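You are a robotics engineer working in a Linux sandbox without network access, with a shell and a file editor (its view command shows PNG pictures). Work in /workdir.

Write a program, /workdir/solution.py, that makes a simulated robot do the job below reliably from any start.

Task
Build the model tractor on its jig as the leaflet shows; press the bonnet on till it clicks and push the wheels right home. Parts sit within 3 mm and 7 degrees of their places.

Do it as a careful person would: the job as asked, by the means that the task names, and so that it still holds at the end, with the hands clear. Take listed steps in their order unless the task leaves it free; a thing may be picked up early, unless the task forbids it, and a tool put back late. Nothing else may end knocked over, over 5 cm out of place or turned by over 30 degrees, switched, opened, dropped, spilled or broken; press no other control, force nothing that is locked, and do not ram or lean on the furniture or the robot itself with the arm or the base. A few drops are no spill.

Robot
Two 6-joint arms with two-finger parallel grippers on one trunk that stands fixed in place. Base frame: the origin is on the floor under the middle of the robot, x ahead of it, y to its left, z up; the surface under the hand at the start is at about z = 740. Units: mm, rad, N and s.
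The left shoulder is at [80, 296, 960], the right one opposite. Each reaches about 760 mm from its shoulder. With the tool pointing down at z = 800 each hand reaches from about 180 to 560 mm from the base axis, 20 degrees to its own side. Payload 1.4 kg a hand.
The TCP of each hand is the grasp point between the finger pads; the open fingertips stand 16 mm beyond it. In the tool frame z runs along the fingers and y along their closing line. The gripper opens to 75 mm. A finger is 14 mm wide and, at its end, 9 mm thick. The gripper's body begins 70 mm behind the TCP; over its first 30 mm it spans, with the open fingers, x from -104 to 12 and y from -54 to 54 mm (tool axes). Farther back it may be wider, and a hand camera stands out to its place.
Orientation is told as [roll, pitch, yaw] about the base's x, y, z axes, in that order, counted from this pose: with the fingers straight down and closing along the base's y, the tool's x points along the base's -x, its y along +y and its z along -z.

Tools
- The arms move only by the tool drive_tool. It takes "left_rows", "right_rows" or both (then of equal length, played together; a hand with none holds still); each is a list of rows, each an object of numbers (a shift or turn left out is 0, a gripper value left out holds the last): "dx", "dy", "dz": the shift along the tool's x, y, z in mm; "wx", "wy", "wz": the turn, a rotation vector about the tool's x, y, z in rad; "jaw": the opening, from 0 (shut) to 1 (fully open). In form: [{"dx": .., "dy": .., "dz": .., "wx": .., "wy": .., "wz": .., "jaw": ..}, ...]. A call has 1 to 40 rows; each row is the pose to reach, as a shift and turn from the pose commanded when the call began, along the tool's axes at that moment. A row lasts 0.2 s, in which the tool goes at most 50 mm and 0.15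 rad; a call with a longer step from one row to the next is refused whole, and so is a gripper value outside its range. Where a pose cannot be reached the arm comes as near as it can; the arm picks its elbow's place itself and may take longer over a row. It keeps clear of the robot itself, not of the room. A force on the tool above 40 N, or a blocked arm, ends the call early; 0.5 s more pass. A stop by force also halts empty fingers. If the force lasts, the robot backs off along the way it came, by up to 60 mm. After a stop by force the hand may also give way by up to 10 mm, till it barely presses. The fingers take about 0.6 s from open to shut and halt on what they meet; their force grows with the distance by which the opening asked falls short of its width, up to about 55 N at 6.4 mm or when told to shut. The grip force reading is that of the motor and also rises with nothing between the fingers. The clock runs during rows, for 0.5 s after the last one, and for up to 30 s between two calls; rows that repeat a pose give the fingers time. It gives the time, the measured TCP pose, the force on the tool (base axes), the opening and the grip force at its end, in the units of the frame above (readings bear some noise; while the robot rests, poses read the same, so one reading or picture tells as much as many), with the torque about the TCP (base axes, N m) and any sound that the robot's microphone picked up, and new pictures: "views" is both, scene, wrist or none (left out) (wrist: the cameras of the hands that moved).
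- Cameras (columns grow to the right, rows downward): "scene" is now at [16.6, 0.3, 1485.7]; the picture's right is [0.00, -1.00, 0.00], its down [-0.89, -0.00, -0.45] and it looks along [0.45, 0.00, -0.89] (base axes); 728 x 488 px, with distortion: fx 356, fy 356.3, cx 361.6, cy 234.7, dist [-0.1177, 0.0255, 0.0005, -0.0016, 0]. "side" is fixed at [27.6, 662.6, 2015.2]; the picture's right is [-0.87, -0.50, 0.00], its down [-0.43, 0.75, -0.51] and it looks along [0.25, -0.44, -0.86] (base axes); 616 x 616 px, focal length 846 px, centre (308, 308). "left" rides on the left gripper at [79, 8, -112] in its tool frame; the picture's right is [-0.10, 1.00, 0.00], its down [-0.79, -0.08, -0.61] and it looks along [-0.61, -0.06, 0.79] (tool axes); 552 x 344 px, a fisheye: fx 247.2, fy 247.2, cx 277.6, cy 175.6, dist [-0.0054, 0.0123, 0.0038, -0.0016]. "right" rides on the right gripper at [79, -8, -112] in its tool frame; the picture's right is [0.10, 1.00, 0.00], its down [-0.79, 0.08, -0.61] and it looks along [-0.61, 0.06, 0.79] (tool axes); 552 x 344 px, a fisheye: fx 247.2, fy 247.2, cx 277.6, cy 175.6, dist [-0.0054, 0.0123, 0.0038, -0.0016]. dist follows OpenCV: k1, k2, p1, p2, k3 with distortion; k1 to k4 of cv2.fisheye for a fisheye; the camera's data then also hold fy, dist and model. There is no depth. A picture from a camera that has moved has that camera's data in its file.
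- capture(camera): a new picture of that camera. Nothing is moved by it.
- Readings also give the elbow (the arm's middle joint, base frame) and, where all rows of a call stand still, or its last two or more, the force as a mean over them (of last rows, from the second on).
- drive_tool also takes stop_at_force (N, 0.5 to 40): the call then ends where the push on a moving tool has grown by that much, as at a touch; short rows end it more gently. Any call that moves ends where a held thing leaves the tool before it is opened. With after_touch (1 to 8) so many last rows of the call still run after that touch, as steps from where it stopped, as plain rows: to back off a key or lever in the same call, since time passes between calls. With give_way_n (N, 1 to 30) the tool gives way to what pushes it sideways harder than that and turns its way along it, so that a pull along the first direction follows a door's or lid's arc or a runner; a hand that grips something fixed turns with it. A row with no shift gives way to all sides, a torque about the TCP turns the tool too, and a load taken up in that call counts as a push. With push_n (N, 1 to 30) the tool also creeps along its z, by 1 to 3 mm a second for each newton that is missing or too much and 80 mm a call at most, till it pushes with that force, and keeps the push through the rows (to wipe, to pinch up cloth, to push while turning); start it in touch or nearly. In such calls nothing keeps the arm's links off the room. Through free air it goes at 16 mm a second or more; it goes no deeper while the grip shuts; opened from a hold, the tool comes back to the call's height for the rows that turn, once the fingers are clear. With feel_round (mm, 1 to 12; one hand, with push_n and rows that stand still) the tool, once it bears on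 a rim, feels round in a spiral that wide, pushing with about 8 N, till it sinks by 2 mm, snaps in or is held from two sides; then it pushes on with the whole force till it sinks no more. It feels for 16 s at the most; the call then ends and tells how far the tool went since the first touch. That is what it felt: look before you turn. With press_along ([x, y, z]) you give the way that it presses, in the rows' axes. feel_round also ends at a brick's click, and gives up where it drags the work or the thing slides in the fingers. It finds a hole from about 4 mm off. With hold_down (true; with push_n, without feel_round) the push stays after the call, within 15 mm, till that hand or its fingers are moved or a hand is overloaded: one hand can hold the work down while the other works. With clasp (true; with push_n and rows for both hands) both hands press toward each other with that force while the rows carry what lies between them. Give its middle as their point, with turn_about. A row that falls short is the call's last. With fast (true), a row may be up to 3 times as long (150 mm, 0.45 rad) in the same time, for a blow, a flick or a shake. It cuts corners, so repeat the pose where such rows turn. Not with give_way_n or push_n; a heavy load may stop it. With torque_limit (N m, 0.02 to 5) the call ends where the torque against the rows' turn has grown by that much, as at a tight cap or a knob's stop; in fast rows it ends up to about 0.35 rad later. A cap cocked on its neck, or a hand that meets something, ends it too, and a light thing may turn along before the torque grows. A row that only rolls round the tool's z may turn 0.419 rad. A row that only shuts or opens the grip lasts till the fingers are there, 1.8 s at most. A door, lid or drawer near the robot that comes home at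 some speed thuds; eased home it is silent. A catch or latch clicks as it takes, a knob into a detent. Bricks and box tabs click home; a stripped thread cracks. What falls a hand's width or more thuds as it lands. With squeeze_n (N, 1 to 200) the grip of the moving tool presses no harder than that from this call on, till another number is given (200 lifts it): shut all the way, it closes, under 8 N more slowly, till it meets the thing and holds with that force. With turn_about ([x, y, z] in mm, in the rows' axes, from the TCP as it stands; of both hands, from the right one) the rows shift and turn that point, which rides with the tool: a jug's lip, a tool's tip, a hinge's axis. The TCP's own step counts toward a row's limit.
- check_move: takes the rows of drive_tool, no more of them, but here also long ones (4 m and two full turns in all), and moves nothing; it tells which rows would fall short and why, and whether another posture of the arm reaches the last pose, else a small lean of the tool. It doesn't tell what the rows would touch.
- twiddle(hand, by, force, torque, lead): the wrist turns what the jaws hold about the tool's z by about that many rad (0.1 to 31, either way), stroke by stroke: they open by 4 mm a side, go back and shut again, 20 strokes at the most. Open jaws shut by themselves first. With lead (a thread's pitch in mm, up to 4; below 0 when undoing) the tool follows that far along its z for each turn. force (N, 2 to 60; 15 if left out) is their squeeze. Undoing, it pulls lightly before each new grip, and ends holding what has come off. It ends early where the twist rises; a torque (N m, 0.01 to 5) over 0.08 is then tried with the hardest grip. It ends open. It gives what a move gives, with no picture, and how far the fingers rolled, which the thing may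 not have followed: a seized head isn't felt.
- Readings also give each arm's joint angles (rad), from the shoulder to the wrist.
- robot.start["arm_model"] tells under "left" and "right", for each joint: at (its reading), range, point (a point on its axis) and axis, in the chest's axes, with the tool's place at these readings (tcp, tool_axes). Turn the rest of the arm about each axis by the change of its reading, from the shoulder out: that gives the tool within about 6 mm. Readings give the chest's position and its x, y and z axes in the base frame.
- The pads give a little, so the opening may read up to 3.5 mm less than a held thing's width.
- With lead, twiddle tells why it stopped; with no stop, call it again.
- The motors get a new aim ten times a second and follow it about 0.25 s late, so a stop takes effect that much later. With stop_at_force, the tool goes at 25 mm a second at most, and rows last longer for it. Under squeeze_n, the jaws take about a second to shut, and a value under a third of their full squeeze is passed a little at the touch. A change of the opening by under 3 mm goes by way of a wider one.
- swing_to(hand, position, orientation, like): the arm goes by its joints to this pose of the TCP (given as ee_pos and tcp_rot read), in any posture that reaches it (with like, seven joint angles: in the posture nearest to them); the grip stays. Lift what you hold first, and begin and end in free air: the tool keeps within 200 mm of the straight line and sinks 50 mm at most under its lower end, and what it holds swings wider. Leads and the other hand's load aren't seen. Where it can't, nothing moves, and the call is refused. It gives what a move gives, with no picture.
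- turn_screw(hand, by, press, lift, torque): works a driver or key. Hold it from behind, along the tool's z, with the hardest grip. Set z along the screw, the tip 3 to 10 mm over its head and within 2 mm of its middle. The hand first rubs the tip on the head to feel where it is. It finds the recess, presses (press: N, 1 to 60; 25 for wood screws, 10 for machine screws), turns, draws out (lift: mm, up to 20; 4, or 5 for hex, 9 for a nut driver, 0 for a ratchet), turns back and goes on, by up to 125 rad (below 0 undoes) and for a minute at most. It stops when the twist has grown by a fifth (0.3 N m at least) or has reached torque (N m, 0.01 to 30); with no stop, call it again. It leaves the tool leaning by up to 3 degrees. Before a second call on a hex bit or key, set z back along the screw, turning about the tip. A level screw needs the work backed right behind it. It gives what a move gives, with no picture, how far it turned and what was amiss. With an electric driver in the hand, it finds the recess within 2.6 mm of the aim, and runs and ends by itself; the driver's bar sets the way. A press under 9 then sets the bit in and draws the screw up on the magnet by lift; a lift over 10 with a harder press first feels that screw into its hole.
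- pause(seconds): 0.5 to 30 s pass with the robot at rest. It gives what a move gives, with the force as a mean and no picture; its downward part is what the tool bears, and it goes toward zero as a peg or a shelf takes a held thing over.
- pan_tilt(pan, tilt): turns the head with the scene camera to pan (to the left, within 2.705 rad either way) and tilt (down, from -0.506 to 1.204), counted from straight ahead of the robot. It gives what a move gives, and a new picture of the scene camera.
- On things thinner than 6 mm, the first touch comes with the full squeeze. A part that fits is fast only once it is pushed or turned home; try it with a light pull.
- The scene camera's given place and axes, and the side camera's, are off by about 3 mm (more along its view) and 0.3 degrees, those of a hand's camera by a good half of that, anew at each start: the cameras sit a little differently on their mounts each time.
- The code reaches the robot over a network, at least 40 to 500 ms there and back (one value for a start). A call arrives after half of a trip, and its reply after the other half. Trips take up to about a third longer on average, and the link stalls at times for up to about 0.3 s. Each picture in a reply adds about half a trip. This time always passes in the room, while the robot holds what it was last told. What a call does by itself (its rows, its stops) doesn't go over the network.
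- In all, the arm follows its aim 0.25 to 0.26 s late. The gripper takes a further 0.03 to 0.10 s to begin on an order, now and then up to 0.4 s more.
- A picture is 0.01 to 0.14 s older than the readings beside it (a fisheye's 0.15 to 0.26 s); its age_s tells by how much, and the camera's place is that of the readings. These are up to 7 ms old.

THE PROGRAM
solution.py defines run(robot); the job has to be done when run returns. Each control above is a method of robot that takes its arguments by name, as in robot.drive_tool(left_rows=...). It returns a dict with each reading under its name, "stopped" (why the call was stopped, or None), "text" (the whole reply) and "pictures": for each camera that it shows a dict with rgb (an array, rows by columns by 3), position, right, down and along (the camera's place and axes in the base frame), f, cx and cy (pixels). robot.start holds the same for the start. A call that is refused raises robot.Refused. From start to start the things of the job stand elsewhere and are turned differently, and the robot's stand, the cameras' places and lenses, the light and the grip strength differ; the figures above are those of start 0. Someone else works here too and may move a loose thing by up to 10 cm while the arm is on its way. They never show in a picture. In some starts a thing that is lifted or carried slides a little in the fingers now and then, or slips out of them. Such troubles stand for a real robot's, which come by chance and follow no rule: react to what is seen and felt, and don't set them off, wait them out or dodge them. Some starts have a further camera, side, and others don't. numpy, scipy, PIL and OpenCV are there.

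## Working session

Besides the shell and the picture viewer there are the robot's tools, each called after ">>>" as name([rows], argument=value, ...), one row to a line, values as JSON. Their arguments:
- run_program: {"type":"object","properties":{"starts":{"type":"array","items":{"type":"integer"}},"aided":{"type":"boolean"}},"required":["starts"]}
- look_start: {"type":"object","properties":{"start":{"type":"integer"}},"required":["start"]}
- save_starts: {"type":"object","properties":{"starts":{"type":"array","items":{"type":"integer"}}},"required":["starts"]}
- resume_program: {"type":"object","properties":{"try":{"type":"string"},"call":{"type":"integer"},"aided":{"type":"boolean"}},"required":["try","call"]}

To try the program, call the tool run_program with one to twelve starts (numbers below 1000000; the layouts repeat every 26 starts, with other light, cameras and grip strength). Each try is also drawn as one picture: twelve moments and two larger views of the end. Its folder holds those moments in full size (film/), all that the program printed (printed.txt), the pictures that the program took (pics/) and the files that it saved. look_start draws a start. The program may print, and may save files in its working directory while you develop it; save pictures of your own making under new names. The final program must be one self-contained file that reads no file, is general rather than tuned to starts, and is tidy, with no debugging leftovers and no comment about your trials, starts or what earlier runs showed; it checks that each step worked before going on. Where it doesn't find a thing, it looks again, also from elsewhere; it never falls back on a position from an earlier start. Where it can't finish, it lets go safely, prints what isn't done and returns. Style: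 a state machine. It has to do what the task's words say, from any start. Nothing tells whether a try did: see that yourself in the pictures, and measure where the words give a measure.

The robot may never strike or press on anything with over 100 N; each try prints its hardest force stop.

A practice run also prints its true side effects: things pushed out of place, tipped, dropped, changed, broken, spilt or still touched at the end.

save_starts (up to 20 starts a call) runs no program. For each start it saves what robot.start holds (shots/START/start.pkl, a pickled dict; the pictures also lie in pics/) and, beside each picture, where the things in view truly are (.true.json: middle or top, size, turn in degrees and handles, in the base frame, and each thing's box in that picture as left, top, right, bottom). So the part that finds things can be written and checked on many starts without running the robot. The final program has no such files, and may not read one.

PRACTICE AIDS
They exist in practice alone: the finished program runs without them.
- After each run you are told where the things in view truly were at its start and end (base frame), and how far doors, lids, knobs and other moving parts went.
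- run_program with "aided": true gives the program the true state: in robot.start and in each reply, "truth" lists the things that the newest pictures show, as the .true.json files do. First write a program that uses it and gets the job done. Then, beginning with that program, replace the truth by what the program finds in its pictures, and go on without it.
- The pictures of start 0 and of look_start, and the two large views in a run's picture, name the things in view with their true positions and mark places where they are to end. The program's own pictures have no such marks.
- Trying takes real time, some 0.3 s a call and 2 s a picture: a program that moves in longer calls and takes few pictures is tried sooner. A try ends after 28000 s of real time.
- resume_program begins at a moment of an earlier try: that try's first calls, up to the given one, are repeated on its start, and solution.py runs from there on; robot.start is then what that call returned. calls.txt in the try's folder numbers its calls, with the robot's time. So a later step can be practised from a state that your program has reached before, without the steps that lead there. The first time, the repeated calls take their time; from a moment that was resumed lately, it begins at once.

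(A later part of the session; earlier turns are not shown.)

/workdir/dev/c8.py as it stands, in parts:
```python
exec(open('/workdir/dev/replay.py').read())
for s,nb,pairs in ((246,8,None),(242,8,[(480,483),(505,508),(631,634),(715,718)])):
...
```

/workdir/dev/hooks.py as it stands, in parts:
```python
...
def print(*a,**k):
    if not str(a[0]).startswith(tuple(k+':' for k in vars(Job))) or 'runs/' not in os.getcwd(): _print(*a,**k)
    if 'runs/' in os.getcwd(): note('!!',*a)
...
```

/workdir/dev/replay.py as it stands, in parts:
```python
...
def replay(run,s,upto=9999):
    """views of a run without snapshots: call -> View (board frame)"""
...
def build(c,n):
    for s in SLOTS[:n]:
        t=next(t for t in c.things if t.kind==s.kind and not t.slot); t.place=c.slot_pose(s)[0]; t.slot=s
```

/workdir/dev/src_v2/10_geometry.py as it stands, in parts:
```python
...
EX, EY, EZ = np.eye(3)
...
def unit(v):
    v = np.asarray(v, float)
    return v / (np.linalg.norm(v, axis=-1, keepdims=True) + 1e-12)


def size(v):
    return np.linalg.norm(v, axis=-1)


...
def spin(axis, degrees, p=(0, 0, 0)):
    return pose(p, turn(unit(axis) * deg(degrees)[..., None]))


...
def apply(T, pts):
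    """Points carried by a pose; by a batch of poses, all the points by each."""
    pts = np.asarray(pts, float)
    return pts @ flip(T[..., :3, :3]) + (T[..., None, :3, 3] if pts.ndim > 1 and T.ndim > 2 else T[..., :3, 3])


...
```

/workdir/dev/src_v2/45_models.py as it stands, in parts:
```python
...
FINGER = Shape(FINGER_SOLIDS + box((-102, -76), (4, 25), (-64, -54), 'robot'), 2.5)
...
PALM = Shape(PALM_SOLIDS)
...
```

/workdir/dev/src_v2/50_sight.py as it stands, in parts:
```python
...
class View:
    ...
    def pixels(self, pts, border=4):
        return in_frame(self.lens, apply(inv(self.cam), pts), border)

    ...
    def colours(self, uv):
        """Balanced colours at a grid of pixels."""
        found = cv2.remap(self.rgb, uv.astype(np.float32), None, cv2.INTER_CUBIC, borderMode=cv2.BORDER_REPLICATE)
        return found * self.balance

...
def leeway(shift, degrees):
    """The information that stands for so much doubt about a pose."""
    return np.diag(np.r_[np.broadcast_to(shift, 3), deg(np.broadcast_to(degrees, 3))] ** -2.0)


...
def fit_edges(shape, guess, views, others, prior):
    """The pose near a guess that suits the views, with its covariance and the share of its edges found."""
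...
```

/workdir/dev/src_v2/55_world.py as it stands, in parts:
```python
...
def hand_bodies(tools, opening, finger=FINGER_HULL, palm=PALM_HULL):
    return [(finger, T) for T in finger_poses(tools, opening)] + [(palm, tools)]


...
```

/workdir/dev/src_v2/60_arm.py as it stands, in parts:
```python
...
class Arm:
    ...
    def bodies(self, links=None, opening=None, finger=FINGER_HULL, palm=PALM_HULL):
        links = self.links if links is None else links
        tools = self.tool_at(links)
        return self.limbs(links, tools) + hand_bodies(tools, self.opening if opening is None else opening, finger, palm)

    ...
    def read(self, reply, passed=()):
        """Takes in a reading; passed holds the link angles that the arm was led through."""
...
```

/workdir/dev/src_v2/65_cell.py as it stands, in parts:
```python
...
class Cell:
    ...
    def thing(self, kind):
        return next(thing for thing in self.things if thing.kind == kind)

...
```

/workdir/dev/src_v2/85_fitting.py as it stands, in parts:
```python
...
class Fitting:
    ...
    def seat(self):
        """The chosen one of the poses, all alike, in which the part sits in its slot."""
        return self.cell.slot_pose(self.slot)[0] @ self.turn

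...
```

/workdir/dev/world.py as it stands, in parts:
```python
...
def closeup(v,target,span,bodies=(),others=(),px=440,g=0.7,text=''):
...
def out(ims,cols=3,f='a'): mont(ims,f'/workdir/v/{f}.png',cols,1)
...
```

```bash
cd /workdir && cat src/50_sight.py src/80_hands.py; sed -n 1,30p src/52_search.py
```

```text
# ----------------------------------------------------------------------------------------------
# Pictures, and fitting a shape's edges to them. A body is a pair of a shape and its pose.
# ----------------------------------------------------------------------------------------------
MAT_COLOUR = np.array([85.0, 122.0, 158.0])

# With the white balance set by the mat: the ends and the width of each paint's streak of chroma, and its brightness.
PAINTS = {
    'mat': (-0.245 - 0.135j, -0.30 - 0.165j, 0.015, 35, 180),
    'line': (-0.25 - 0.14j, 0j, 0.015, 120, 300),
    'table': (0.035 + 0.028j, 0.08 + 0.065j, 0.012, 110, 300),
    'floor': (0j, 0.22 + 0.09j, 0.03, 0, 130),
    'wood': (0.1 + 0.07j, 0.3 + 0.2j, 0.03, 18, 200),
    'red': (0.24 + 0.01j, 1.05 + 0.03j, 0.05, 20, 230),
    'yellow': (0.2 + 0.26j, 0.58 + 0.44j, 0.06, 45, 240),
    'green': (-0.04 + 0.085j, -0.19 + 0.01j, 0.03, 16, 130),
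    'cream': (-0.02 + 0.03j, 0.16 + 0.16j, 0.03, 55, 240),
    'black': (-0.15 - 0.09j, 0.04 + 0.03j, 0.02, 0, 100),
    'grille': (-0.18 - 0.11j, 0.07 + 0.05j, 0.02, 0, 150),
    'grey': (-0.07 - 0.04j, 0.02 + 0.02j, 0.015, 45, 300),
    'steel': (-0.19 - 0.11j, 0.08 + 0.05j, 0.02, 55, 400),
}
PAINTS['hole'] = PAINTS['robot'] = PAINTS['black']


def likeness(colours, paint):
    """How well colours suit a paint, from 0 to 1."""
    start, end, width, dark, light = PAINTS[paint]
    level = colours.mean(-1) + 10
    along = (colours @ np.exp(2j * np.pi / 3 * np.arange(3)) / (1.5 * level) - start) * abs(end - start) / (end - start)
    off = np.maximum(np.abs(along - np.clip(along.real, 0, abs(end - start))) - width, 0) / (0.012 + 0.9 / level)
    beyond = np.log(level / np.clip(level, dark + 10, light + 10)) / 0.12
    return np.exp(-0.5 * np.minimum(off ** 2 + beyond ** 2, 50))


def reach_along(bodies, eye, dirs):
    """How far each ray from the eye gets before it meets one of the bodies."""
    reach = np.full(len(dirs), np.inf)
    for shape, T in bodies:
        reach = np.minimum(reach, shape.hits(apply(inv(T), eye), dirs @ T[:3, :3])[0])
    return reach


def in_frame(lens, pts, border):
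    """Pixels of points given in camera axes, and whether the picture holds them."""
    uv = lens.project(pts)
    inside = (uv > border).all(-1) & (uv < (lens.width - border, lens.height - border)).all(-1) & (pts[..., 2] > 0)
    return uv, inside & (size(uv - lens.c) < (268 - border if lens.fisheye else 380))


def white_balance(rgb, otherwise):
    mat = rgb[::2, ::2][mat_mask(rgb)[::2, ::2]]
    return MAT_COLOUR / np.median(mat, 0) if len(mat) > 1000 else otherwise


class View:
    """A picture, the pose of its camera, and the bodies of the robot as they were then."""

    def __init__(self, picture, cam, robot, balance, trust=1.0):
        self.rgb, self.lens, self.cam, self.robot = picture['rgb'], Lens(picture), cam, robot
        self.balance, self.trust, self.eye = balance, trust, cam[:3, 3]

    def pixels(self, pts, border=4):
        return in_frame(self.lens, apply(inv(self.cam), pts), border)

    def sees(self, pts, others):
        d = pts - self.eye
        return self.pixels(pts)[1] & (reach_along([*self.robot, *others], self.eye, unit(d)) > size(d) - 1)

    def colours(self, uv):
        """Balanced colours at a grid of pixels."""
        found = cv2.remap(self.rgb, uv.astype(np.float32), None, cv2.INTER_CUBIC, borderMode=cv2.BORDER_REPLICATE)
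        return found * self.balance

    def steps(self, uv, normals, span, sides):
        """Places (px along each normal) and odds of the likeliest steps in colour between the paints of two sides."""
        ts = np.arange(-span - 1.5, span + 1.51, 0.5)
        at, along = uv[:, None] + normals[:, None] * ts[:, None], (normals[:, ::-1] * [0.8, -0.8])[:, None]
        profile = sum(self.colours(at + k * along) for k in (-1, 0, 1)) / 3
        tone = 14 * np.sqrt(profile + 25)
        slope = size(tone[:, 2:] - tone[:, :-2])
        before, here, after = slope[:, 1:-3], slope[:, 2:-2], slope[:, 3:-1]
        places = ts[3:-3] + 0.25 * (before - after) / np.minimum(before - 2 * here + after, -1e-6)
        odds = np.clip((here - 3.5) / 24, 0, 1) * (here > before) * (here >= after)
        for paints, facing, colours in zip(sides, sides[::-1], (profile[:, :-6], profile[:, 6:])):
            for paint in set(paints) | set(facing) - {''}:
                if paint:
                    mine, beside = paints == paint, (paints == '') & (facing == paint)
                    odds[mine] *= 0.15 + 0.85 * likeness(colours[mine], paint)
                    odds[beside] *= 1 - 0.75 * likeness(colours[beside], paint)
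        best = np.argsort(-odds, 1)[:, :4]
        return np.take_along_axis(places, best, 1), np.take_along_axis(odds, best, 1)

    def trace(self, shape, T, others, doubt):
        """For the edges that show: slopes (px) for a nudge of the pose, steps found within doubt (mm), and weights."""
        edges, eye = shape.edges, apply(inv(T), self.eye)
        d = edges.p - eye
        a, b = (edges.n1 * unit(d)).sum(1), (edges.n2 * unit(d)).sum(1)
        some = np.nonzero((a * b < 0) | (edges.sharp & (np.maximum(a, b) < -0.12)))[0]
        some = some[self.sees(apply(T, edges.p[some]), others)]
        some = some[shape.hits(eye, unit(d[some]))[0] > size(d[some]) - 0.8]
        if len(some) < 4:
            return np.zeros((0, 6)), np.zeros((0, 4)), np.zeros((0, 4)), np.zeros(0)
        pts = apply(T, edges.p[some])
        uv = self.pixels(pts)[0]
        slopes = np.stack([self.pixels(pts + 0.01 * e)[0] - uv for e in np.eye(3)], -1) * 100
        along = np.einsum('nij,nj->ni', slopes, edges.t[some] @ T[:3, :3].T)
        normals = unit(along)[:, ::-1] * [1, -1]
        J = np.einsum('ni,nij->nj', normals, slopes)
        aside = (1.5 * J / (J * J).sum(1, keepdims=True)) @ T[:3, :3]
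        sides = [shape.paints_met(eye, d[some] + k * aside) for k in (-1, 1)]
        span = np.clip(np.ceil(doubt * np.median(size(J))), 3, 16)
        weights = np.minimum(size(along) * shape.spacing / 2, 1) * np.where(sides[0] == sides[1], 0.5, 1)
        weights *= np.where((np.array(shape.paints)[edges.solid[some]] == 'steel') & edges.sharp[some], 0.3, 1)
        return np.hstack([J, np.cross(pts - T[:3, 3], J)]), *self.steps(uv, normals, span, sides), weights


def leeway(shift, degrees):
    """The information that stands for so much doubt about a pose."""
    return np.diag(np.r_[np.broadcast_to(shift, 3), deg(np.broadcast_to(degrees, 3))] ** -2.0)


FAIR_SHARE = 0.35
SCATTER = np.random.default_rng(0).normal(size=(24, 6)) * (np.arange(24) > 0)[:, None]


def fit_edges(shape, guess, views, others, prior):
    """The pose near a guess that suits the views, with its covariance and the share of its edges found."""
    spread = np.linalg.cholesky(np.linalg.inv(prior))
    T, nudges = guess, SCATTER @ spread.T
    wide = 2.5 * (size(spread[:3]).max() + shape.radius * size(spread[3:]).max() / 2)
    for doubt, widths in ((wide, (2.5, 2.0, 1.5, 1.2, 1.0, 1.0)), (0, (1.2, 1.0, 0.8, 0.8))):
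        traces = [view.trace(shape, T, others, doubt) for view in views]
        J, places, odds, lengths = map(np.concatenate, zip(*traces))
        weights = np.concatenate([trace[3] * view.trust / (1 + trace[3].sum() / 60)
                                  for view, trace in zip(views, traces)])
        squares = (J[:, :, None] * J[:, None]).reshape(-1, 36)
        for width in widths:
            misses = places - (nudges @ J.T)[..., None]
            near = odds * np.exp(-0.5 * np.minimum((misses / width) ** 2, 50))
            total, off = near.sum(-1), gap(T, guess) - nudges
            share = weights / (total + 0.15) / width ** 2
            H = prior + ((share * total) @ squares).reshape(-1, 6, 6)
            pull = (share * (near * misses).sum(-1)) @ J + off @ prior
            nudges = nudges + 1.3 * np.linalg.solve(H, pull[..., None])[..., 0]
        best = np.argmax(np.log(total + 0.15) @ weights - ((off @ prior) * off).sum(1) / 2)
        T, nudges = nudged(T, nudges[best]), np.zeros((1, 6))
    return SimpleNamespace(pose=T, doubt=np.linalg.inv(H[0]), length=lengths.sum(),
                           share=(total[0] / (total[0] + 0.15)) @ lengths / (lengths.sum() + 1e-9))
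# ----------------------------------------------------------------------------------------------
# What the hands do with a part
# ----------------------------------------------------------------------------------------------
def held_leeway(arm, shift):
    """A held part can only slide and turn between the pads."""
    R = np.kron(np.eye(2), arm.tool[:3, :3])
    return R @ leeway((shift, 0.5, shift), (0.4, 1.5 * shift, 0.4)) @ R.T


def holds(arm, width):
    """Whether the shut fingers' opening suits a part's width; the pads give a little."""
    return max(width - 4.5, 0.75) < arm.opening < width + 2


class Hands:
    def __init__(self, cell):
        self.cell = cell

    def reach(self, arm, tool, way_out, length, within=2.0):
        """Brings the tool to a pose in free air; it does not push on where something holds it up."""
        stroke, aim, miss = self.cell.stroke(arm, tool, way_out, length), tool, np.zeros(6)
        for attempt in range(3):
            self.cell.strike(stroke, aim)
            before, miss = miss, gap(arm.tool, tool)
            note('  reach', miss[:3], np.degrees(miss[3:]))
            if attempt == 0 and size(miss[:3]) < 3 * within:
                arm.learn_lags(stroke.ways)
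            if size(miss[:3]) < within:
                return
            if max(miss[2], before[2]) < -within:
                break
            aim = nudged(aim, miss * min(0.6 if attempt else 1, 3 * within / size(miss[:3])))
        self.cell.ease(arm)
        if size(miss[:3]) > 2 * within:
            raise Setback(f'the {arm.side} hand does not get to its place')

    def grasp(self, arm, thing, step, doubt):
        """Closes a hand on a part, after a last look at it; gives the part's pose in the tool's frame."""
        cell, grasp, width = self.cell, step.grasp, step.width
        arm.aim = thing.pose @ grasp @ step.lean
        cell.travel(arm, arm.links_for(backed(arm.aim))[0], step.opening)
        fit = fit_edges(thing.shape, thing.pose, [cell.look(arm)], cell.bodies(thing), doubt)
        note('  refit', show(fit.pose, thing.pose), '%.2f %.0f' % (fit.share, fit.length), cell.robot.file)
        if fit.share < FAIR_SHARE and fit.length > 12:
            thing.examined = False
            raise Setback(f'the {thing.kind} is not where it was')
        tool = fit.pose @ grasp @ step.lean
        thing.place, thing.examined = fit.pose, False
        arm.retreat = SimpleNamespace(tool=backed(tool), opening=step.opening)
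        self.reach(arm, tool, -tool[:3, 2], BACK_OFF)
        cell.set_jaws(arm, 0, 20 if (thing.kind, width) in EDGE_PINCHES else 200)
        note('  width %.1f of %.1f' % (arm.opening, width), show(arm.tool, tool))
        if not holds(arm, width):
            raise Setback(f'the {arm.side} hand has not got the {thing.kind} as meant')
        meant = inv(arm.tool) @ tool
        return nudged(meant, np.r_[0, -meant[1, 3], 0, np.cross(meant[:3, 1], EY)]) @ inv(grasp)

    def grip(self, thing, step):
        self.cell.park(self.cell.other(step.arm))
        thing.place = step.place
        thing.hold(step.arm, self.grasp(step.arm, thing, step, leeway(0.7, 1)), step.width)

    def take(self, thing, step):
        cell, arm = self.cell, step.arm
        self.grip(thing, step)
        low, grip = arm.tool, thing.grip
        arm.retreat.tool = shifted(low, EZ * LIFT)
        cell.slide(arm, arm.retreat.tool)
        self.check_grip(thing)
        if (thing.kind, thing.width) in EDGE_PINCHES and size(gap(grip, thing.grip)[[3, 5]]) > deg(6):
            cell.slide(arm, shifted(low, 3 * EZ))
            self.let_go(thing)
            raise Setback(f'the {thing.kind} has rolled between the fingers')

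    def hand_over(self, thing, step):
        cell, giver, taker = self.cell, step.arm, self.cell.other(step.arm)
        cell.park(taker)
        giver.aim = step.tool
        cell.travel(giver, giver.links_for(step.tool)[0])
        self.check_grip(thing)
        grip = self.grasp(taker, thing, step, leeway(2.5, 1))
        opening = open_for(thing.width)
        thing.hold(taker, grip, step.width)
        taker.retreat = None
        cell.set_jaws(giver, opening)
        cell.slide(giver, backed(giver.tool, 45))
        self.check_grip(thing)

    def put_down(self, thing, place):
        cell, arm = self.cell, thing.hand
        cell.park(cell.other(arm))
        arm.aim = place @ inv(thing.grip)
        cell.travel(arm, arm.links_for(shifted(arm.aim, EZ * LIFT))[0])
        self.measure_grip(thing, [cell.look(arm)], True)
        tool = place @ inv(thing.grip)
        cell.press(arm, tool, thing.middle, -1.0 * EZ)
        note('  down', show(arm.tool, tool))
        self.let_go(thing)

    def nudge(self, thing, step):
        cell, arm = self.cell, step.arm
        cell.park(cell.other(arm))
        arm.aim = step.tool
        cell.travel(arm, arm.links_for(shifted(step.tool, DESCENT * EZ))[0], 0)
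        cell.look(arm)
        arm.retreat = SimpleNamespace(tool=arm.tool, opening=0)
        self.reach(arm, step.tool, EZ, DESCENT, 3.0)
        thing.place, thing.examined, thing.overview = step.place, False, None
        cell.slide(arm, shifted(step.tool, step.shift), 4)
        cell.slide(arm, shifted(step.tool, step.shift - 10 * unit(step.shift) + DESCENT * EZ))

    def level(self, bonnet, step):
        """Takes the tractor by its bonnet, and sets it down on its jig. One that has left the jig is lifted back;
        one that only leans is drawn against the low side."""
        cell, arm = self.cell, step.arm
        cell.park(cell.other(arm))
        low_side, cheek, off_jig = unit([*cell.lean, 0]), np.array([0, 30, 43.0]), cell.off_jig
        tool = bonnet.slot.place @ inv(self.grasp(arm, bonnet, step, leeway(0.7, 1)))
        cell.place_base(cell.chassis, pose())
        if off_jig:
            cell.slide(arm, shifted(arm.tool, 14 * EZ), 4)
            cell.slide(arm, shifted(tool, 24 * EZ), 4)
            arm.retreat.tool = backed(tool)
            self.reach(arm, shifted(tool, 9 * EZ), EZ, 15, 1.0)
            cell.press(arm, shifted(arm.tool, -9 * EZ), cheek, -2 * EZ)
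        else:
            cell.press(arm, shifted(arm.tool, 3 * low_side), cheek, 1.5 * low_side)
            cell.press(arm, shifted(tool, 2.5 * low_side), cheek, -4 * EZ)
        note('  levelled', off(arm.tool, tool))
        cell.ease(arm)
        arm.retreat.tool = backed(arm.tool)
        self.draw_back(arm)

    def let_go(self, thing):
        """Opens the fingers and draws them back, so wide and along such a line as leaves them the most room."""
        cell, arm = self.cell, thing.hand
        cell.ease(arm)
        thing.place, thing.hand = thing.pose, None
        spares, slants = np.array(list(product((3.5, SPARE_TO_LEAVE, 13, 19, 26), (0, -0.35, 0.35, -0.8, 0.8)))).T
        openings, steps = open_for(thing.width, spares), np.linspace(0, BACK_OFF, 8)
        tools = arm.tool @ pose(unit(np.outer(slants, EX) - EZ)[:, None] * steps[:, None])
        links = arm.links_along(tools)
        distance, angle = apart(arm.tool_at(links[:, -1]), tools[:, -1])
        room = cell.clearance(arm, links.reshape(-1, 6), cell.obstacles(arm), False, np.repeat(openings, len(steps)))
        trunk_room = arm.trunk_room(links[:, -1], openings)[:, None] + 3 + BACK_OFF - steps
        room = np.minimum(room.reshape(len(tools), -1), trunk_room)
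        best = np.argmin(np.exp(-room / 3).sum(1) + 0.1 * np.abs(slants) + distance + angle / 4)
        note('  leaves', spares[best], slants[best], room[best])
        arm.retreat = SimpleNamespace(tool=tools[best, -1], opening=openings[best])
        self.draw_back(arm)

    def draw_back(self, arm):
        cell, retreat, arm.retreat = self.cell, arm.retreat, None
        if not cell.held_by(arm):
            cell.set_jaws(arm, retreat.opening)
        cell.slide(arm, retreat.tool)
        if cell.clearance(arm, arm.links[None], cell.obstacles(arm)) < 6:
            note('  tight')
            cell.back_away(arm)

    def withdraw(self, arm):
        """After a setback: takes a hand back into free air, and notes the pose that let it down.
        A bonnet that has clicked is let go, or it would lift the tractor."""
        held = self.cell.held_by(arm)
        if held and arm.opening < max(held.width - 6, 0.75):
            held.drop()
        elif held and held.kind == 'bonnet' and self.cell.latched:
            self.let_go(held)
        if arm.aim is not None:
            arm.letdowns.append(arm.aim)
            arm.aim = None
        if arm.retreat:
            self.draw_back(arm)

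    def measure_grip(self, thing, views, wide):
        """Finds how a held part lies between the fingers; gives the share of its edges that were found."""
        arm, others = thing.hand, self.cell.bodies(thing)
        prior = held_leeway(arm, 0.5 if not wide else 1.3 if len(views) == 1 else 2.0)
        last = arm.tool @ nudged(thing.first_grip, gap(thing.first_grip, thing.grip) * (1, 0.6, 1, 0.6, 1, 0.6))
        down = unit(np.cross(arm.tool[:3, 1], np.cross(-EZ + 0.05 * arm.tool[:3, 2], arm.tool[:3, 1])))
        guesses = [last]
        if wide:
            guesses += [*shifted(last, np.outer((3.5, 7), down)), arm.tool @ thing.first_grip]
        fits = [fit_edges(thing.shape, guess, views, others, prior) for guess in guesses]
        fit = max(fits, key=lambda fit: fit.share - size(gap(thing.pose, fit.pose)[:3]) / 150)
        note('  grip', show(fit.pose, thing.pose), np.array([f.share for f in fits]) * 100, '%.0f' % fit.length, self.cell.robot.file) if wide else 0
        if wide and fit.share < 0.55 and fit.length > 12:
            twisted = self.twisted_fit(thing, views)
            note('  finds', show(twisted.pose, thing.pose), '%.2f > %.2f %.0f %d' % (fit.share, twisted.share, twisted.length, len(views)))
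            if twisted.share > max(fit.share + 0.12, FAIR_SHARE + 0.08) and twisted.length > 25:
                fit, thing.first_grip = twisted, inv(arm.tool) @ twisted.pose
        if fit.share >= FAIR_SHARE:
            thing.grip = inv(arm.tool) @ fit.pose
        return fit.share if fit.length > 12 else FAIR_SHARE

    def twisted_fit(self, thing, views):
        """The best fit of a held part if it has slid or turned far between the pads, or rolled on its edges."""
        pads, others = thing.hand.tool @ pose(9 * EZ), self.cell.bodies(thing)

        def best(changes, prior):
            guesses = pads @ np.array(changes) @ inv(pads) @ thing.pose
            return max((fit_edges(thing.shape, T, views, others, prior) for T in guesses), key=lambda fit: fit.share)

        slid = best([*spin(EY, np.arange(-30, 31, 10)), *pose(6 * np.array([EX, -EX, EZ, -EZ]))],
                    held_leeway(thing.hand, 2.5))
        rolled_over = best([spin(EY, turn) @ spin(axis, roll)
                            for turn, axis, roll in product((-10, 0, 10), (EX, EZ), (-10, 10))], leeway(3, 4))
        rolled_over.share -= 0.07  # it is the less likely
        return max(slid, rolled_over, key=lambda fit: fit.share)

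    def finds_grip(self, thing):
        """Looks with both hands for a held part, and tells whether it is known again how that lies."""
        cell, arm = self.cell, thing.hand
        views, pts = [cell.look(arm)], apply(thing.pose, thing.shape.few_points)
        own = unit(thing.middle - views[0].eye)
        with suppress(Setback):
            views.append(cell.look(cell.go_to_see([cell.other(arm)], pts, cell.bodies(thing),
                                                  lambda d: 2 * np.abs(d @ own), 150, 330)))
        return self.measure_grip(thing, views, True) > FAIR_SHARE

    def check_grip(self, thing):
        if self.measure_grip(thing, [self.cell.look(thing.hand)], True) < FAIR_SHARE:
            raise Setback(f'the {thing.kind} is not in the hand as it should be')
# ----------------------------------------------------------------------------------------------
# Recognising a loose part: how it may rest, and which of these poses explains the colours best
# ----------------------------------------------------------------------------------------------
def turns_about(axis, count):
    return spin(axis, np.arange(count) * 360 / count)


def wheel_turns(count):
    return np.concatenate([turns_about(EX, count), turns_about(EX, count) @ spin(EZ, 180)])


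SYMMETRIES = {'engine': turns_about(EZ, 2), 'radiator': turns_about(EZ, 2), 'exhaust': turns_about(EZ, 24),
              'steering wheel': turns_about(EZ, 3), 'front wheel': wheel_turns(24), 'rear wheel': wheel_turns(120)}
MAIN_PAINTS = {'rear wheel': 'black', 'bonnet': 'red', 'front wheel': 'black', 'mudguard': 'red', 'engine': 'green',
               'seat': 'yellow', 'radiator': 'black', 'steering wheel': 'black', 'exhaust': 'black'}


def symmetries(kind):
    return SYMMETRIES.get(kind, pose()[None])


def beyond_mat(pts):
    return np.maximum(MAT_LO - pts[..., :2], pts[..., :2] - MAT_HI).max(-1)


def set_down(shape, T):
    """The pose raised or lowered till the shape touches the mat or the table."""
    pts = apply(T, shape.skin)
    return shifted(T, EZ * (np.where(beyond_mat(pts) > 0, TABLE_Z, 0) - pts[..., 2]).max(-1)[..., None])
```

```bash
cd /workdir && ls runs/046_start312/pics | grep png | tr '\n' ' ' | cut -c1-3000; sed -n 1,3p runs/046_start312/calls.txt; cat dev/world.py
```

```text
000_left.png 000_right.png 000_scene.png 000_side.png 006_scene.png 007_scene.png 011_left.png 014_left.png 018_left.png 022_left.png 028_right.png 035_right.png 039_right.png 042_right.png 046_scene.png 050_left.png 056_left.png 060_left.png 070_left.png 077_left.png 078_right.png 081_left.png 082_right.png 086_left.png 087_right.png 090_left.png 091_right.png 097_left.png 098_right.png 104_scene.png 107_left.png 111_left.png 114_left.png 123_left.png 130_left.png 131_right.png 134_left.png 135_right.png 138_left.png 139_right.png 143_left.png 144_right.png 149_left.png 150_right.png 156_scene.png 159_left.png 166_left.png 174_left.png 175_right.png 178_left.png 179_right.png 182_left.png 183_right.png 187_left.png 188_right.png 193_left.png 194_right.png 200_scene.png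 203_left.png 206_left.png 210_left.png 218_left.png 227_left.png 228_right.png 231_left.png 232_right.png 235_left.png 236_right.png 239_left.png 240_right.png 244_left.png 245_right.png 250_left.png 251_right.png 259_scene.png 262_left.png 265_left.png 268_left.png 277_left.png 283_left.png 284_right.png 287_left.png 288_right.png 291_left.png 292_right.png 295_left.png 296_right.png 299_left.png 300_right.png 306_left.png 307_right.png 312_scene.png 315_left.png 318_left.png 321_left.png 330_left.png 335_left.png 336_right.png 339_left.png 340_right.png 344_left.png 345_right.png 348_left.png 349_right.png 352_left.png 353_right.png 356_left.png 357_right.png 362_left.png 363_right.png 369_scene.png 372_left.png 380_left.png 383_left.png 387_right.png 394_right.png 401_right.png 402_left.png 406_right.png 407_left.png 410_right.png 411_left.png 414_right.png 415_left.png 418_right.png 419_left.png 422_right.png 423_left.png 428_right.png 429_left.png 432_left.png 438_right.png 443_scene.png 446_left.png 456_left.png 459_left.png 469_left.png 472_left.png 477_left.png 486_left.png 491_left.png 496_right.png 509_right.png 518_right.png 519_left.png 522_right.png 523_left.png 526_right.png 527_left.png 531_right.png 532_left.png 537_right.png 538_left.png 543_scene.png 546_right.png 549_right.png 554_left.png 563_left.png 570_left.png 571_right.png 574_left.png 575_right.png 578_left.png 579_right.png 582_left.png 583_right.png 586_left.png 587_right.png 592_left.png 593_right.png 599_scene.png 602_right.png 608_right.png 613_right.png 614_left.png 617_right.png 618_left.png 621_right.png 622_left.png 625_right.png 626_left.png 629_right.png 630_left.png 636_right.png 637_left.png 642_scene.png 645_right.png 648_right.png 651_right.png 659_right.png 665_right.png 666_left.png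 669_right.png 670_left.png 673_right.png 674_left.png 677_right.png 678_left.png 681_right.png 682_left.png 687_right.png 688_left.png 693_scene.png 696_right.png 699_right.png 702_right.png 708_right.png 713_right.png 714_left.png 717_right.png 718_left.png 722_right.png 723_left.png 726_right.png 727_left.png 730_right.png 731_left.png 736_right.png 737_left.png 744_left.png 747_left.png 750_right.png 
1 0.1 s check_move
2 3.2 s drive_tool
3 3.4 s check_move
exec(open('/workdir/dev/lib.py').read())
import inspect
def use(*fs):
    for f in fs: exec(compile(open('/workdir/dev/'+f).read(),f,'exec'),inspect.stack()[1].frame.f_globals)
use('hooks.py')
def fake_cell(s):
    st=pickle.load(open(f'/workdir/shots/{s}/start.pkl','rb')); c=Cell(SimpleNamespace(start=st)); B=board_true(s); c.set_board(B)
    for a in c.arms: a.q=a.home.copy()
    c.things=[c.chassis]
    for t in truths(s%26):
        if t['name'] in NAMES and 'chassis' not in t['name']: c.things.append(Thing(*from_truth(t,B)))
    return c
def closeup(v,target,span,bodies=(),others=(),px=440,g=0.7,text=''):
    z=np.asarray(target,float)-v.eye; dist=norm(z); z=unit(z); x=unit(np.cross(z,EZ if z[2]>-0.97 else EX)); R=np.stack([x,np.cross(z,x),z],1); f=px*dist/span; q=(np.arange(px)-px/2+0.5)/f
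    uv=v.lens.project(np.stack([*np.meshgrid(q,q),np.ones((px,px))],-1)@R.T@v.cam[:3,:3]).astype(np.float32)
    im=gam(cv2.remap(v.rgb,uv,None,cv2.INTER_LANCZOS4)[:,:,::-1].copy(),g)
    for k,(sh,T) in enumerate(bodies):
        E=sh.edges; eye=apply(inv(T),v.eye); d=E.p-eye; a,b=(E.n1*unit(d)).sum(1),(E.n2*unit(d)).sum(1)
        i=np.nonzero((a*b<0)|(E.sharp&(np.maximum(a,b)<-0.12)))[0]; i=i[v.sees(apply(T,E.p[i]),[o for o in others if o[0] is not sh])]; i=i[sh.hits(eye,unit(d[i]))[0]>size(d[i])-0.8]
        cc=(apply(T,E.p[i])-v.eye)@R
        for p in cc[:,:2]/cc[:,2:]*f+px/2-0.5: cv2.circle(im,(int(p[0]*8),int(p[1]*8)),7,[(0,255,0),(255,0,255),(0,255,255),(255,128,0)][k%4],-1,cv2.LINE_AA,3)
    cv2.putText(im,text or '%.0f'%dist,(5,15),0,0.45,(0,255,255)); return im
def out(ims,cols=3,f='a'): mont(ims,f'/workdir/v/{f}.png',cols,1)
def surveys(run='020'):
    return {int(f.split('start')[1].split('/')[0]):unsnap(f) for f in sorted(glob.glob(f'/workdir/runs/{run}_start*/snap*survey.pkl'))}
def relocated(run='020'):
    S=surveys(run); f=f'/workdir/dev/cams{run}.pkl'
    if not os.path.exists(f):
        D={}
        for s,c in S.items():
            for a in c.arms:
                vs=[(i,v) for i,v in enumerate(c.views) if v.arm is a and v.trust==1]; k=Calibration(a.chain,a.mount,c.board)
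                for (i,v),(q,sl,cam,w) in zip(vs,a.calibration.samples):
                    r=locate_camera(v.rgb,v.lens,k.camera(q,sl)[0],k.spread(q,sl))
                    if r: k.learn(q,sl,*r); D[s,i]=k.camera(q,sl)[0]
                D[s,a.side]=(k.terms,k.doubt,k.samples,k.rest)
        pickle.dump(D,open(f,'wb'))
    D=pickle.load(open(f,'rb'))
    for s,c in S.items():
        for a in c.arms: k=a.calibration; k.terms,k.doubt,k.samples,k.rest=D[s,a.side]
        for v in c.views+[c.head_view]: v.balance=white_balance(v.rgb,np.ones(3))
        v.cam=Grid(v.rgb,v.lens).settle(shifted(v.cam,-5*EZ),(3,2.5,2,2,1.5,1.5,1.5,1.2,1.2))[0]; v.eye=v.cam[:3,3]
        for i,v in enumerate(c.views):
            if (s,i) in D: M=D[s,i]@inv(v.cam); v.cam=D[s,i]; v.eye=v.cam[:3,3]; n=0 if v.arm.side=='left' else 9; v.robot=[(sh,M@T if n<=j<n+9 else T) for j,(sh,T) in enumerate(v.robot)]
            else: v.trust=0.05
    return S
def versus(kind,T,tr,B):
    c=apply(T,CENTRE[kind])-(np.array(tr['centre'])-B[:3,3]); tilt=np.degrees(np.arccos(np.clip(T[2,2],-1,1))); yaw=np.degrees(np.arctan2(-T[1,1],-T[0,1]))
    per={'engine':180,'radiator':180,'steering wheel':120,'exhaust':1e-3}.get(kind,360)
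    return c,tilt-tr.get('tilt',0),(yaw-tr['yaw']+per/2)%per-per/2
def loose(c): return [(t,tr) for t,tr in zip(c.things[1:],[t for t in c.truth if t['name'] in NAMES and 'chassis' not in t['name']])]
def outline(im,lens,cam,bodies,col=(0,255,0),s=1.0,off=(0,0)):
    for sh,T in bodies:
        for v,_ in sh.solids:
            p=apply(inv(cam)@T,v)
            if p[:,2].min()<5: continue
            uv=((lens.project(p)-off+0.5)*s-0.5)
            cv2.polylines(im,[(cv2.convexHull(uv.astype(np.float32))*8).astype(np.int32)],True,col,1,cv2.LINE_AA,3)
def job_of(run,start,name='end'):
    return unsnap(f'/workdir/runs/{run}_start{start}/snap_*{name}.pkl')[0]
def why(c,arm,th,site,some,way_out,spare,over=8):
    tools=((site@symmetries(th.kind))[:,None]@some.tools).reshape(-1,4,4); op=np.tile(open_for(some.widths,spare),len(symmetries(th.kind))); w=np.tile(some.widths,len(symmetries(th.kind)))
    k=tools[:,2,2]<0.2; tools,op,w=tools[k],op[k],w[k]
    k=arm.chain.ik(c.board@tools)[1]>-0.05; tools,op,w=tools[k],op[k],w[k]
    if not len(tools): return 'unreachable'
    ends=np.stack([tools,backed(tools),shifted(tools,way_out),shifted(tools,-over*unit(way_out))]); links,m=arm.links_for(ends,1)
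    bulk=corners(arm.limbs(links[:3],ends[:3])+[(PALM_HULL,ends[:3])]); whole=np.concatenate([bulk,corners(hand_bodies(ends[:3],op)[:2])],-2); ob=Obstacles(c.bodies(th))
    x,y,z=np.moveaxis(whole,-1,0)
    D=dict(reach=(m.min(0)-0.025)*100,tip=ground_distance(corners(hand_bodies(tools,op,FINGER,PALM))).min(-1)+2,bulk=ground_distance(bulk).min((0,2))-1,furn=furniture_distance(whole).min((0,2))+1,trunk=arm.trunk_room(links[[1,2]],op).min(0)-3,
      obst=np.min([ob.distance(hand_bodies(p,op),12.0) for p in (tools,backed(tools,20),backed(tools),shifted(tools,way_out))],0)-0.5)
    A=np.array(list(D.values())); ok=(A>=0).all(0); i=np.minimum(A,0).sum(0).argmax() if not ok.any() else A.min(0).argmax()
    return f'{ok.sum()}/{len(tools)} best w{w[i]:.0f} z{np.round(tools[i,:3,2],1)} '+' '.join(f'{k}:{v[i]:.1f}' for k,v in D.items() if v[i]<0)
def why2(c,arm,th,site,some,way_out,spare,leans=None):
    o=[]
    for w in np.unique(some.widths):
        k=some.widths==w; tools=some.tools[k]
        if leans is not None: tools=np.concatenate([tools@l for l in leans if abs(l[1,2])*(w+15)<9])
        r=why(c,arm,th,site,SimpleNamespace(tools=tools,widths=np.full(len(tools),w)),way_out,spare)
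        if r!='unreachable' and sum(map(float,[x.split(':')[1] for x in r.split() if ':' in x]))>-25: o.append(r.replace('best ',''))
    return arm.side[0]+': '+' | '.join(o)
def built(s,n):
    c=fake_cell(s)
    for t in c.things[1:]:
        if t.kind not in HOLDERS: t.place=set_down(t.shape,t.place) if beyond_mat(t.middle)>30 or beyond_mat(t.middle)<-30 else t.place
    for sl in SLOTS[:n]:
        t=[t for t in c.things if t.kind==sl.kind and not t.slot][0]; t.slot=sl; t.place=c.slot_pose(sl)[0]
    return c
```

>>> save_starts(starts=[312,318,319,320,315,310,317])

```text
shots/312: start.pkl, pics/000_scene.true.json, pics/000_right.true.json, pics/000_left.true.json, pics/000_side.true.json
shots/318: start.pkl, pics/000_scene.true.json, pics/000_right.true.json, pics/000_left.true.json, pics/000_side.true.json
shots/319: start.pkl, pics/000_scene.true.json, pics/000_right.true.json, pics/000_left.true.json, pics/000_side.true.json
shots/320: start.pkl, pics/000_scene.true.json, pics/000_right.true.json, pics/000_left.true.json, pics/000_side.true.json
shots/315: start.pkl, pics/000_scene.true.json, pics/000_right.true.json, pics/000_left.true.json, pics/000_side.true.json
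shots/310: start.pkl, pics/000_scene.true.json, pics/000_right.true.json, pics/000_left.true.json, pics/000_side.true.json
shots/317: start.pkl, pics/000_scene.true.json, pics/000_right.true.json, pics/000_left.true.json, pics/000_side.true.json
```

```bash
cd /workdir && cat > dev/f1.py <<'E'
exec(open('/workdir/dev/replay.py').read())
# close-ups of the steering wheel at its seat: RUN START calls...
s=int(sys.argv[2]); c,V=replay(sys.argv[1],s); build(c,6)
globals()['note']=lambda *a:0
t=c.thing('steering wheel'); ns=[int(x) for x in sys.argv[3:]]
out([closeup(V[n],t.middle+(0,0,4),70,[t.body],px=260,text=str(n)) for n in ns],6)
E
OMP_NUM_THREADS=1 timeout 500 python3 -u dev/f1.py 046 312 335 336 339 340 344 345 348 349 352 353 356 357 362 363 401 402 428 429 518 519 744 747 750 | cat
```

```text
(no output)
```

View /workdir/v/a.png

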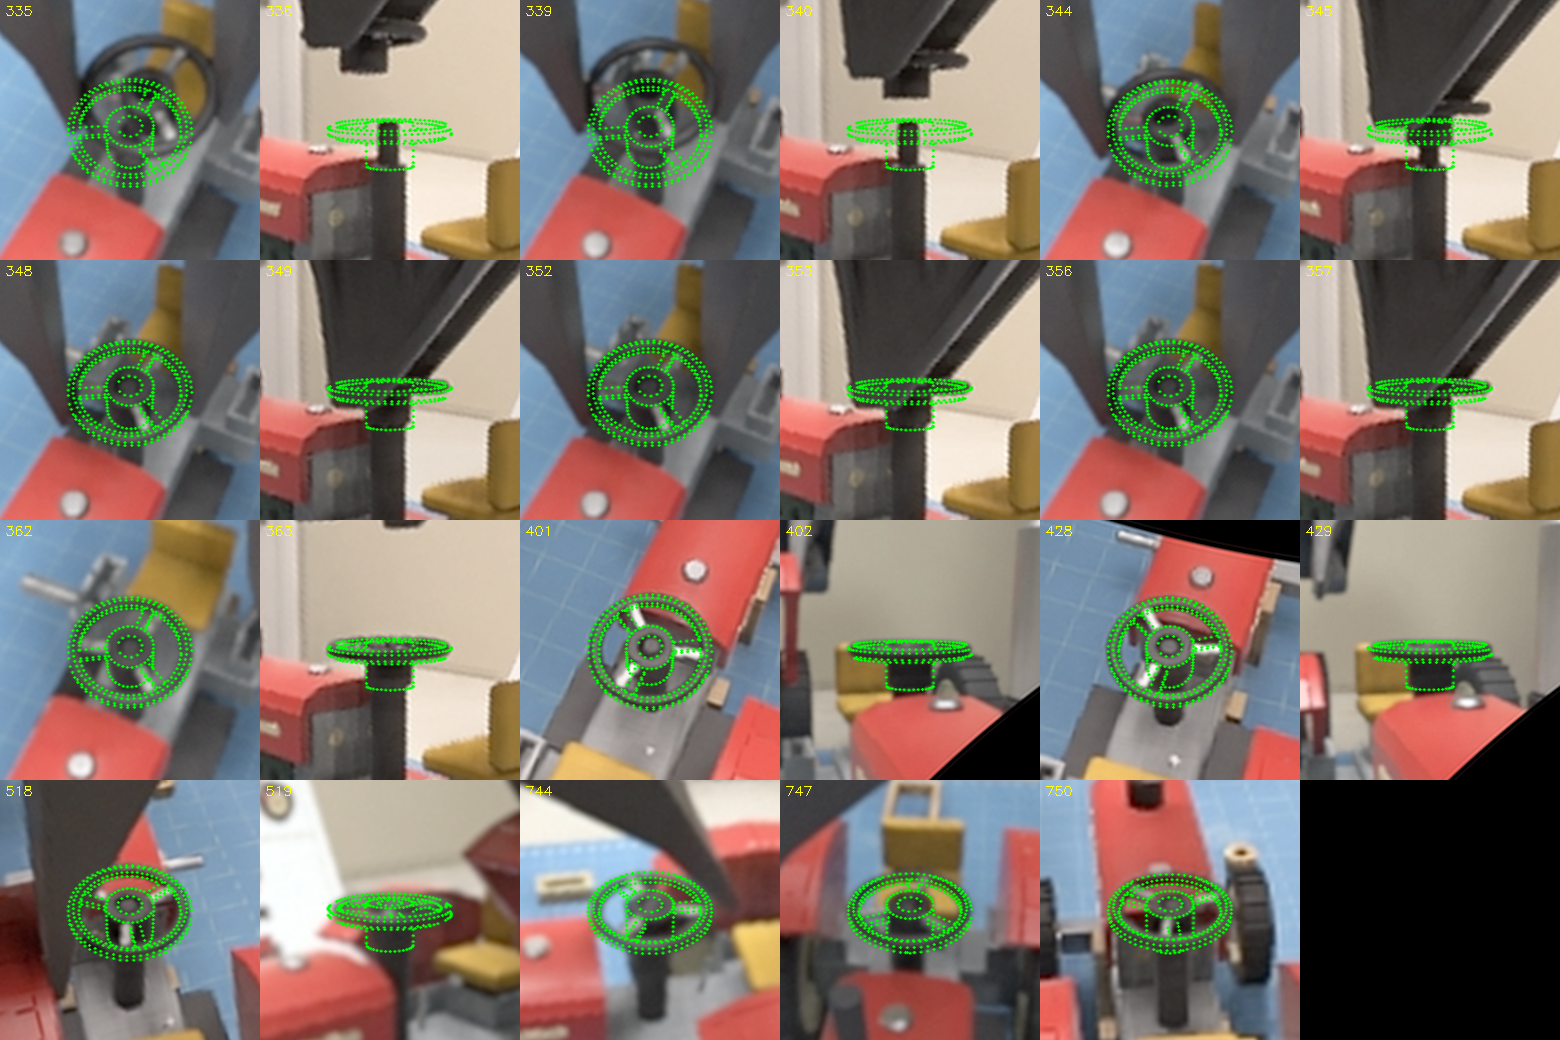

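```bash
cd /workdir && cat > dev/f2.py <<'E'
exec(open('/workdir/dev/replay.py').read())
# spin of the steering wheel over a run: RUN START
s=int(sys.argv[2]); c,V=replay(sys.argv[1],s); build(c,8)
globals()['note']=lambda *a:0
t=c.thing('steering wheel'); seat=t.place
def spokes(v,T):
    ang=np.arange(-60,60,1.5); 
    r=np.linspace(8,12.5,6)
    pts=np.array([apply(T@spin(EZ,a+k),np.stack([0*r,-r,0*r+10.4],1)) for a in ang for k in (0,120,240)]).reshape(-1,3)
    uv,ok=v.pixels(pts)
    col=v.colours(uv[None])[0]
    return ang,col.mean(-1).reshape(len(ang),3,-1).mean(-1),ok.all()
for n,v in V.items():
    d=t.middle-v.eye
    if n<int(sys.argv[3]) or size(d)>300 or unit(d)[2]>-0.45: continue
    ang,b,ok=spokes(v,seat)
    if not ok: continue
    v.robot=hand_bodies(v.tool,30,FINGER,PALM)
    fs=[fit_edges(t.shape,seat@spin(EZ,a),[v],c.bodies(t),leeway(1.0,(2,2,4))) for a in range(-24,25,8)]
    f=max(fs,key=lambda f:f.share)
    print(n,v.side[0],'%.0f %.2f'%(size(d),unit(d)[2]),'edge',off(f.pose,seat),'%.2f %.0f'%(f.share,f.length),'bright',ang[b.argmax(0)],ang[b.sum(1).argmax()])
E
for s in 312; do OMP_NUM_THREADS=1 timeout 500 python3 -u dev/f2.py 046 $s 355 | cat; done
```

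```text
356 l 151 -0.83 edge [0.4 -0.1 0.3|-0.8 0.5 -15.3] 0.47 257 bright [-10.5  -6.  -16.5] -16.5
362 l 186 -0.88 edge [-0.2 -0.1 -0.2|0.7 0.2 -11.3] 0.47 277 bright [-13.5 -13.5 -13.5] -13.5
383 l 299 -1.00 edge [0.2 0.6 -0.1|-0.3 -0.1 -15.3] 0.46 131 bright [-15.  -13.5 -16.5] -15.0
401 r 184 -0.92 edge [-0.0 0.2 0.0|-0.3 0.2 -15.5] 0.71 275 bright [-15.  -12.  -16.5] -15.0
406 r 170 -0.90 edge [0.1 0.2 0.3|0.1 0.2 -15.3] 0.72 269 bright [-16.5 -10.5 -18. ] -15.0
410 r 161 -0.90 edge [0.2 0.2 0.3|0.4 0.5 -11.7] 0.72 274 bright [-13.5 -12.  -18. ] -15.0
414 r 154 -0.89 edge [0.1 0.4 0.3|0.1 0.1 -15.6] 0.71 269 bright [-16.5 -10.5 -18. ] -15.0
418 r 155 -0.88 edge [1.5 0.1 0.1|0.6 1.7 -15.6] 0.71 269 bright [ -4.5 -18.  -22.5] -19.5
422 r 153 -0.89 edge [3.4 0.6 -0.3|-0.1 2.0 -15.5] 0.70 274 bright [  7.5 -21.  -34.5] -34.5
428 r 196 -0.87 edge [-0.4 0.0 0.2|-0.1 0.6 -11.9] 0.70 272 bright [-16.5 -12.  -13.5] -15.0
432 l 120 -0.58 edge [-0.6 -0.3 -0.3|1.0 -0.3 -9.7] 0.56 218 bright [-60.  -12.  -13.5] -13.5
438 r 189 -0.48 edge [-0.5 0.2 -0.1|-1.5 -0.3 -16.4] 0.56 172 bright [-21.  -10.5 -13.5] -13.5
491 l 263 -0.94 edge [0.0 0.0 0.0|0.0 0.0 -24.0] 0.00 0 bright [-19.5  -9.   58.5] -15.0
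518 r 195 -0.75 edge [-0.4 0.5 0.2|-1.1 -0.6 -15.4] 0.63 148 bright [-18.   -9.  -16.5] -15.0
522 r 186 -0.72 edge [-0.4 0.5 0.4|-0.4 0.3 -14.8] 0.69 96 bright [-18.  -10.5  55.5] -13.5
526 r 176 -0.67 edge [-0.2 0.4 0.4|-0.6 0.1 -0.2] 0.67 47 bright [-15.  -9. -60.] -12.0
531 r 175 -0.66 edge [-1.6 0.9 0.4|-1.0 -1.4 -15.9] 0.70 26 bright [ 45.  -6. -60.] -6.0
537 r 186 -0.81 edge [-0.1 0.4 0.1|-0.5 -0.5 -15.2] 0.62 256 bright [-16.5 -12.  -16.5] -15.0
702 r 263 -0.60 edge [0.0 0.0 0.0|0.0 0.0 -24.0] 0.00 0 bright [ 40.5  51.  -60. ] 46.5
708 r 266 -0.55 edge [0.0 0.0 0.0|0.0 0.0 -24.0] 0.00 0 bright [ 13.5  -4.5 -48. ] -4.5
714 l 197 -0.92 edge [-0.6 0.8 -0.3|-0.4 0.2 -11.8] 0.54 242 bright [-19.5 -10.5 -15. ] -16.5
718 l 197 -0.92 edge [-0.7 0.8 -0.3|-0.1 -0.1 -11.8] 0.53 242 bright [-19.5 -10.5 -15. ] -18.0
723 l 196 -0.92 edge [-0.7 0.7 -0.3|-0.6 -0.3 -14.9] 0.54 241 bright [-19.5 -10.5 -13.5] -16.5
727 l 196 -0.92 edge [0.3 0.3 -0.1|0.0 0.7 -11.3] 0.56 241 bright [-12.  -12.  -16.5] -13.5
731 l 195 -0.92 edge [0.4 -0.1 -0.1|-0.0 1.0 -11.5] 0.56 242 bright [-10.5 -15.  -16.5] -13.5
737 l 195 -0.91 edge [0.3 0.0 -0.1|-0.2 0.5 -11.1] 0.55 241 bright [-12.  -13.5 -15. ] -13.5
744 l 209 -0.64 edge [0.1 -0.7 -0.1|-1.0 1.8 -15.5] 0.57 188 bright [-12.  -16.5 -49.5] -13.5
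747 l 194 -0.61 edge [0.1 -0.6 0.2|1.3 0.4 -15.0] 0.53 214 bright [-58.5 -21.   43.5] -12.0
750 r 246 -0.59 edge [0.6 0.3 0.1|-2.6 -0.1 -15.5] 0.56 167 bright [-12.  -10.5 -21. ] -12.0
```

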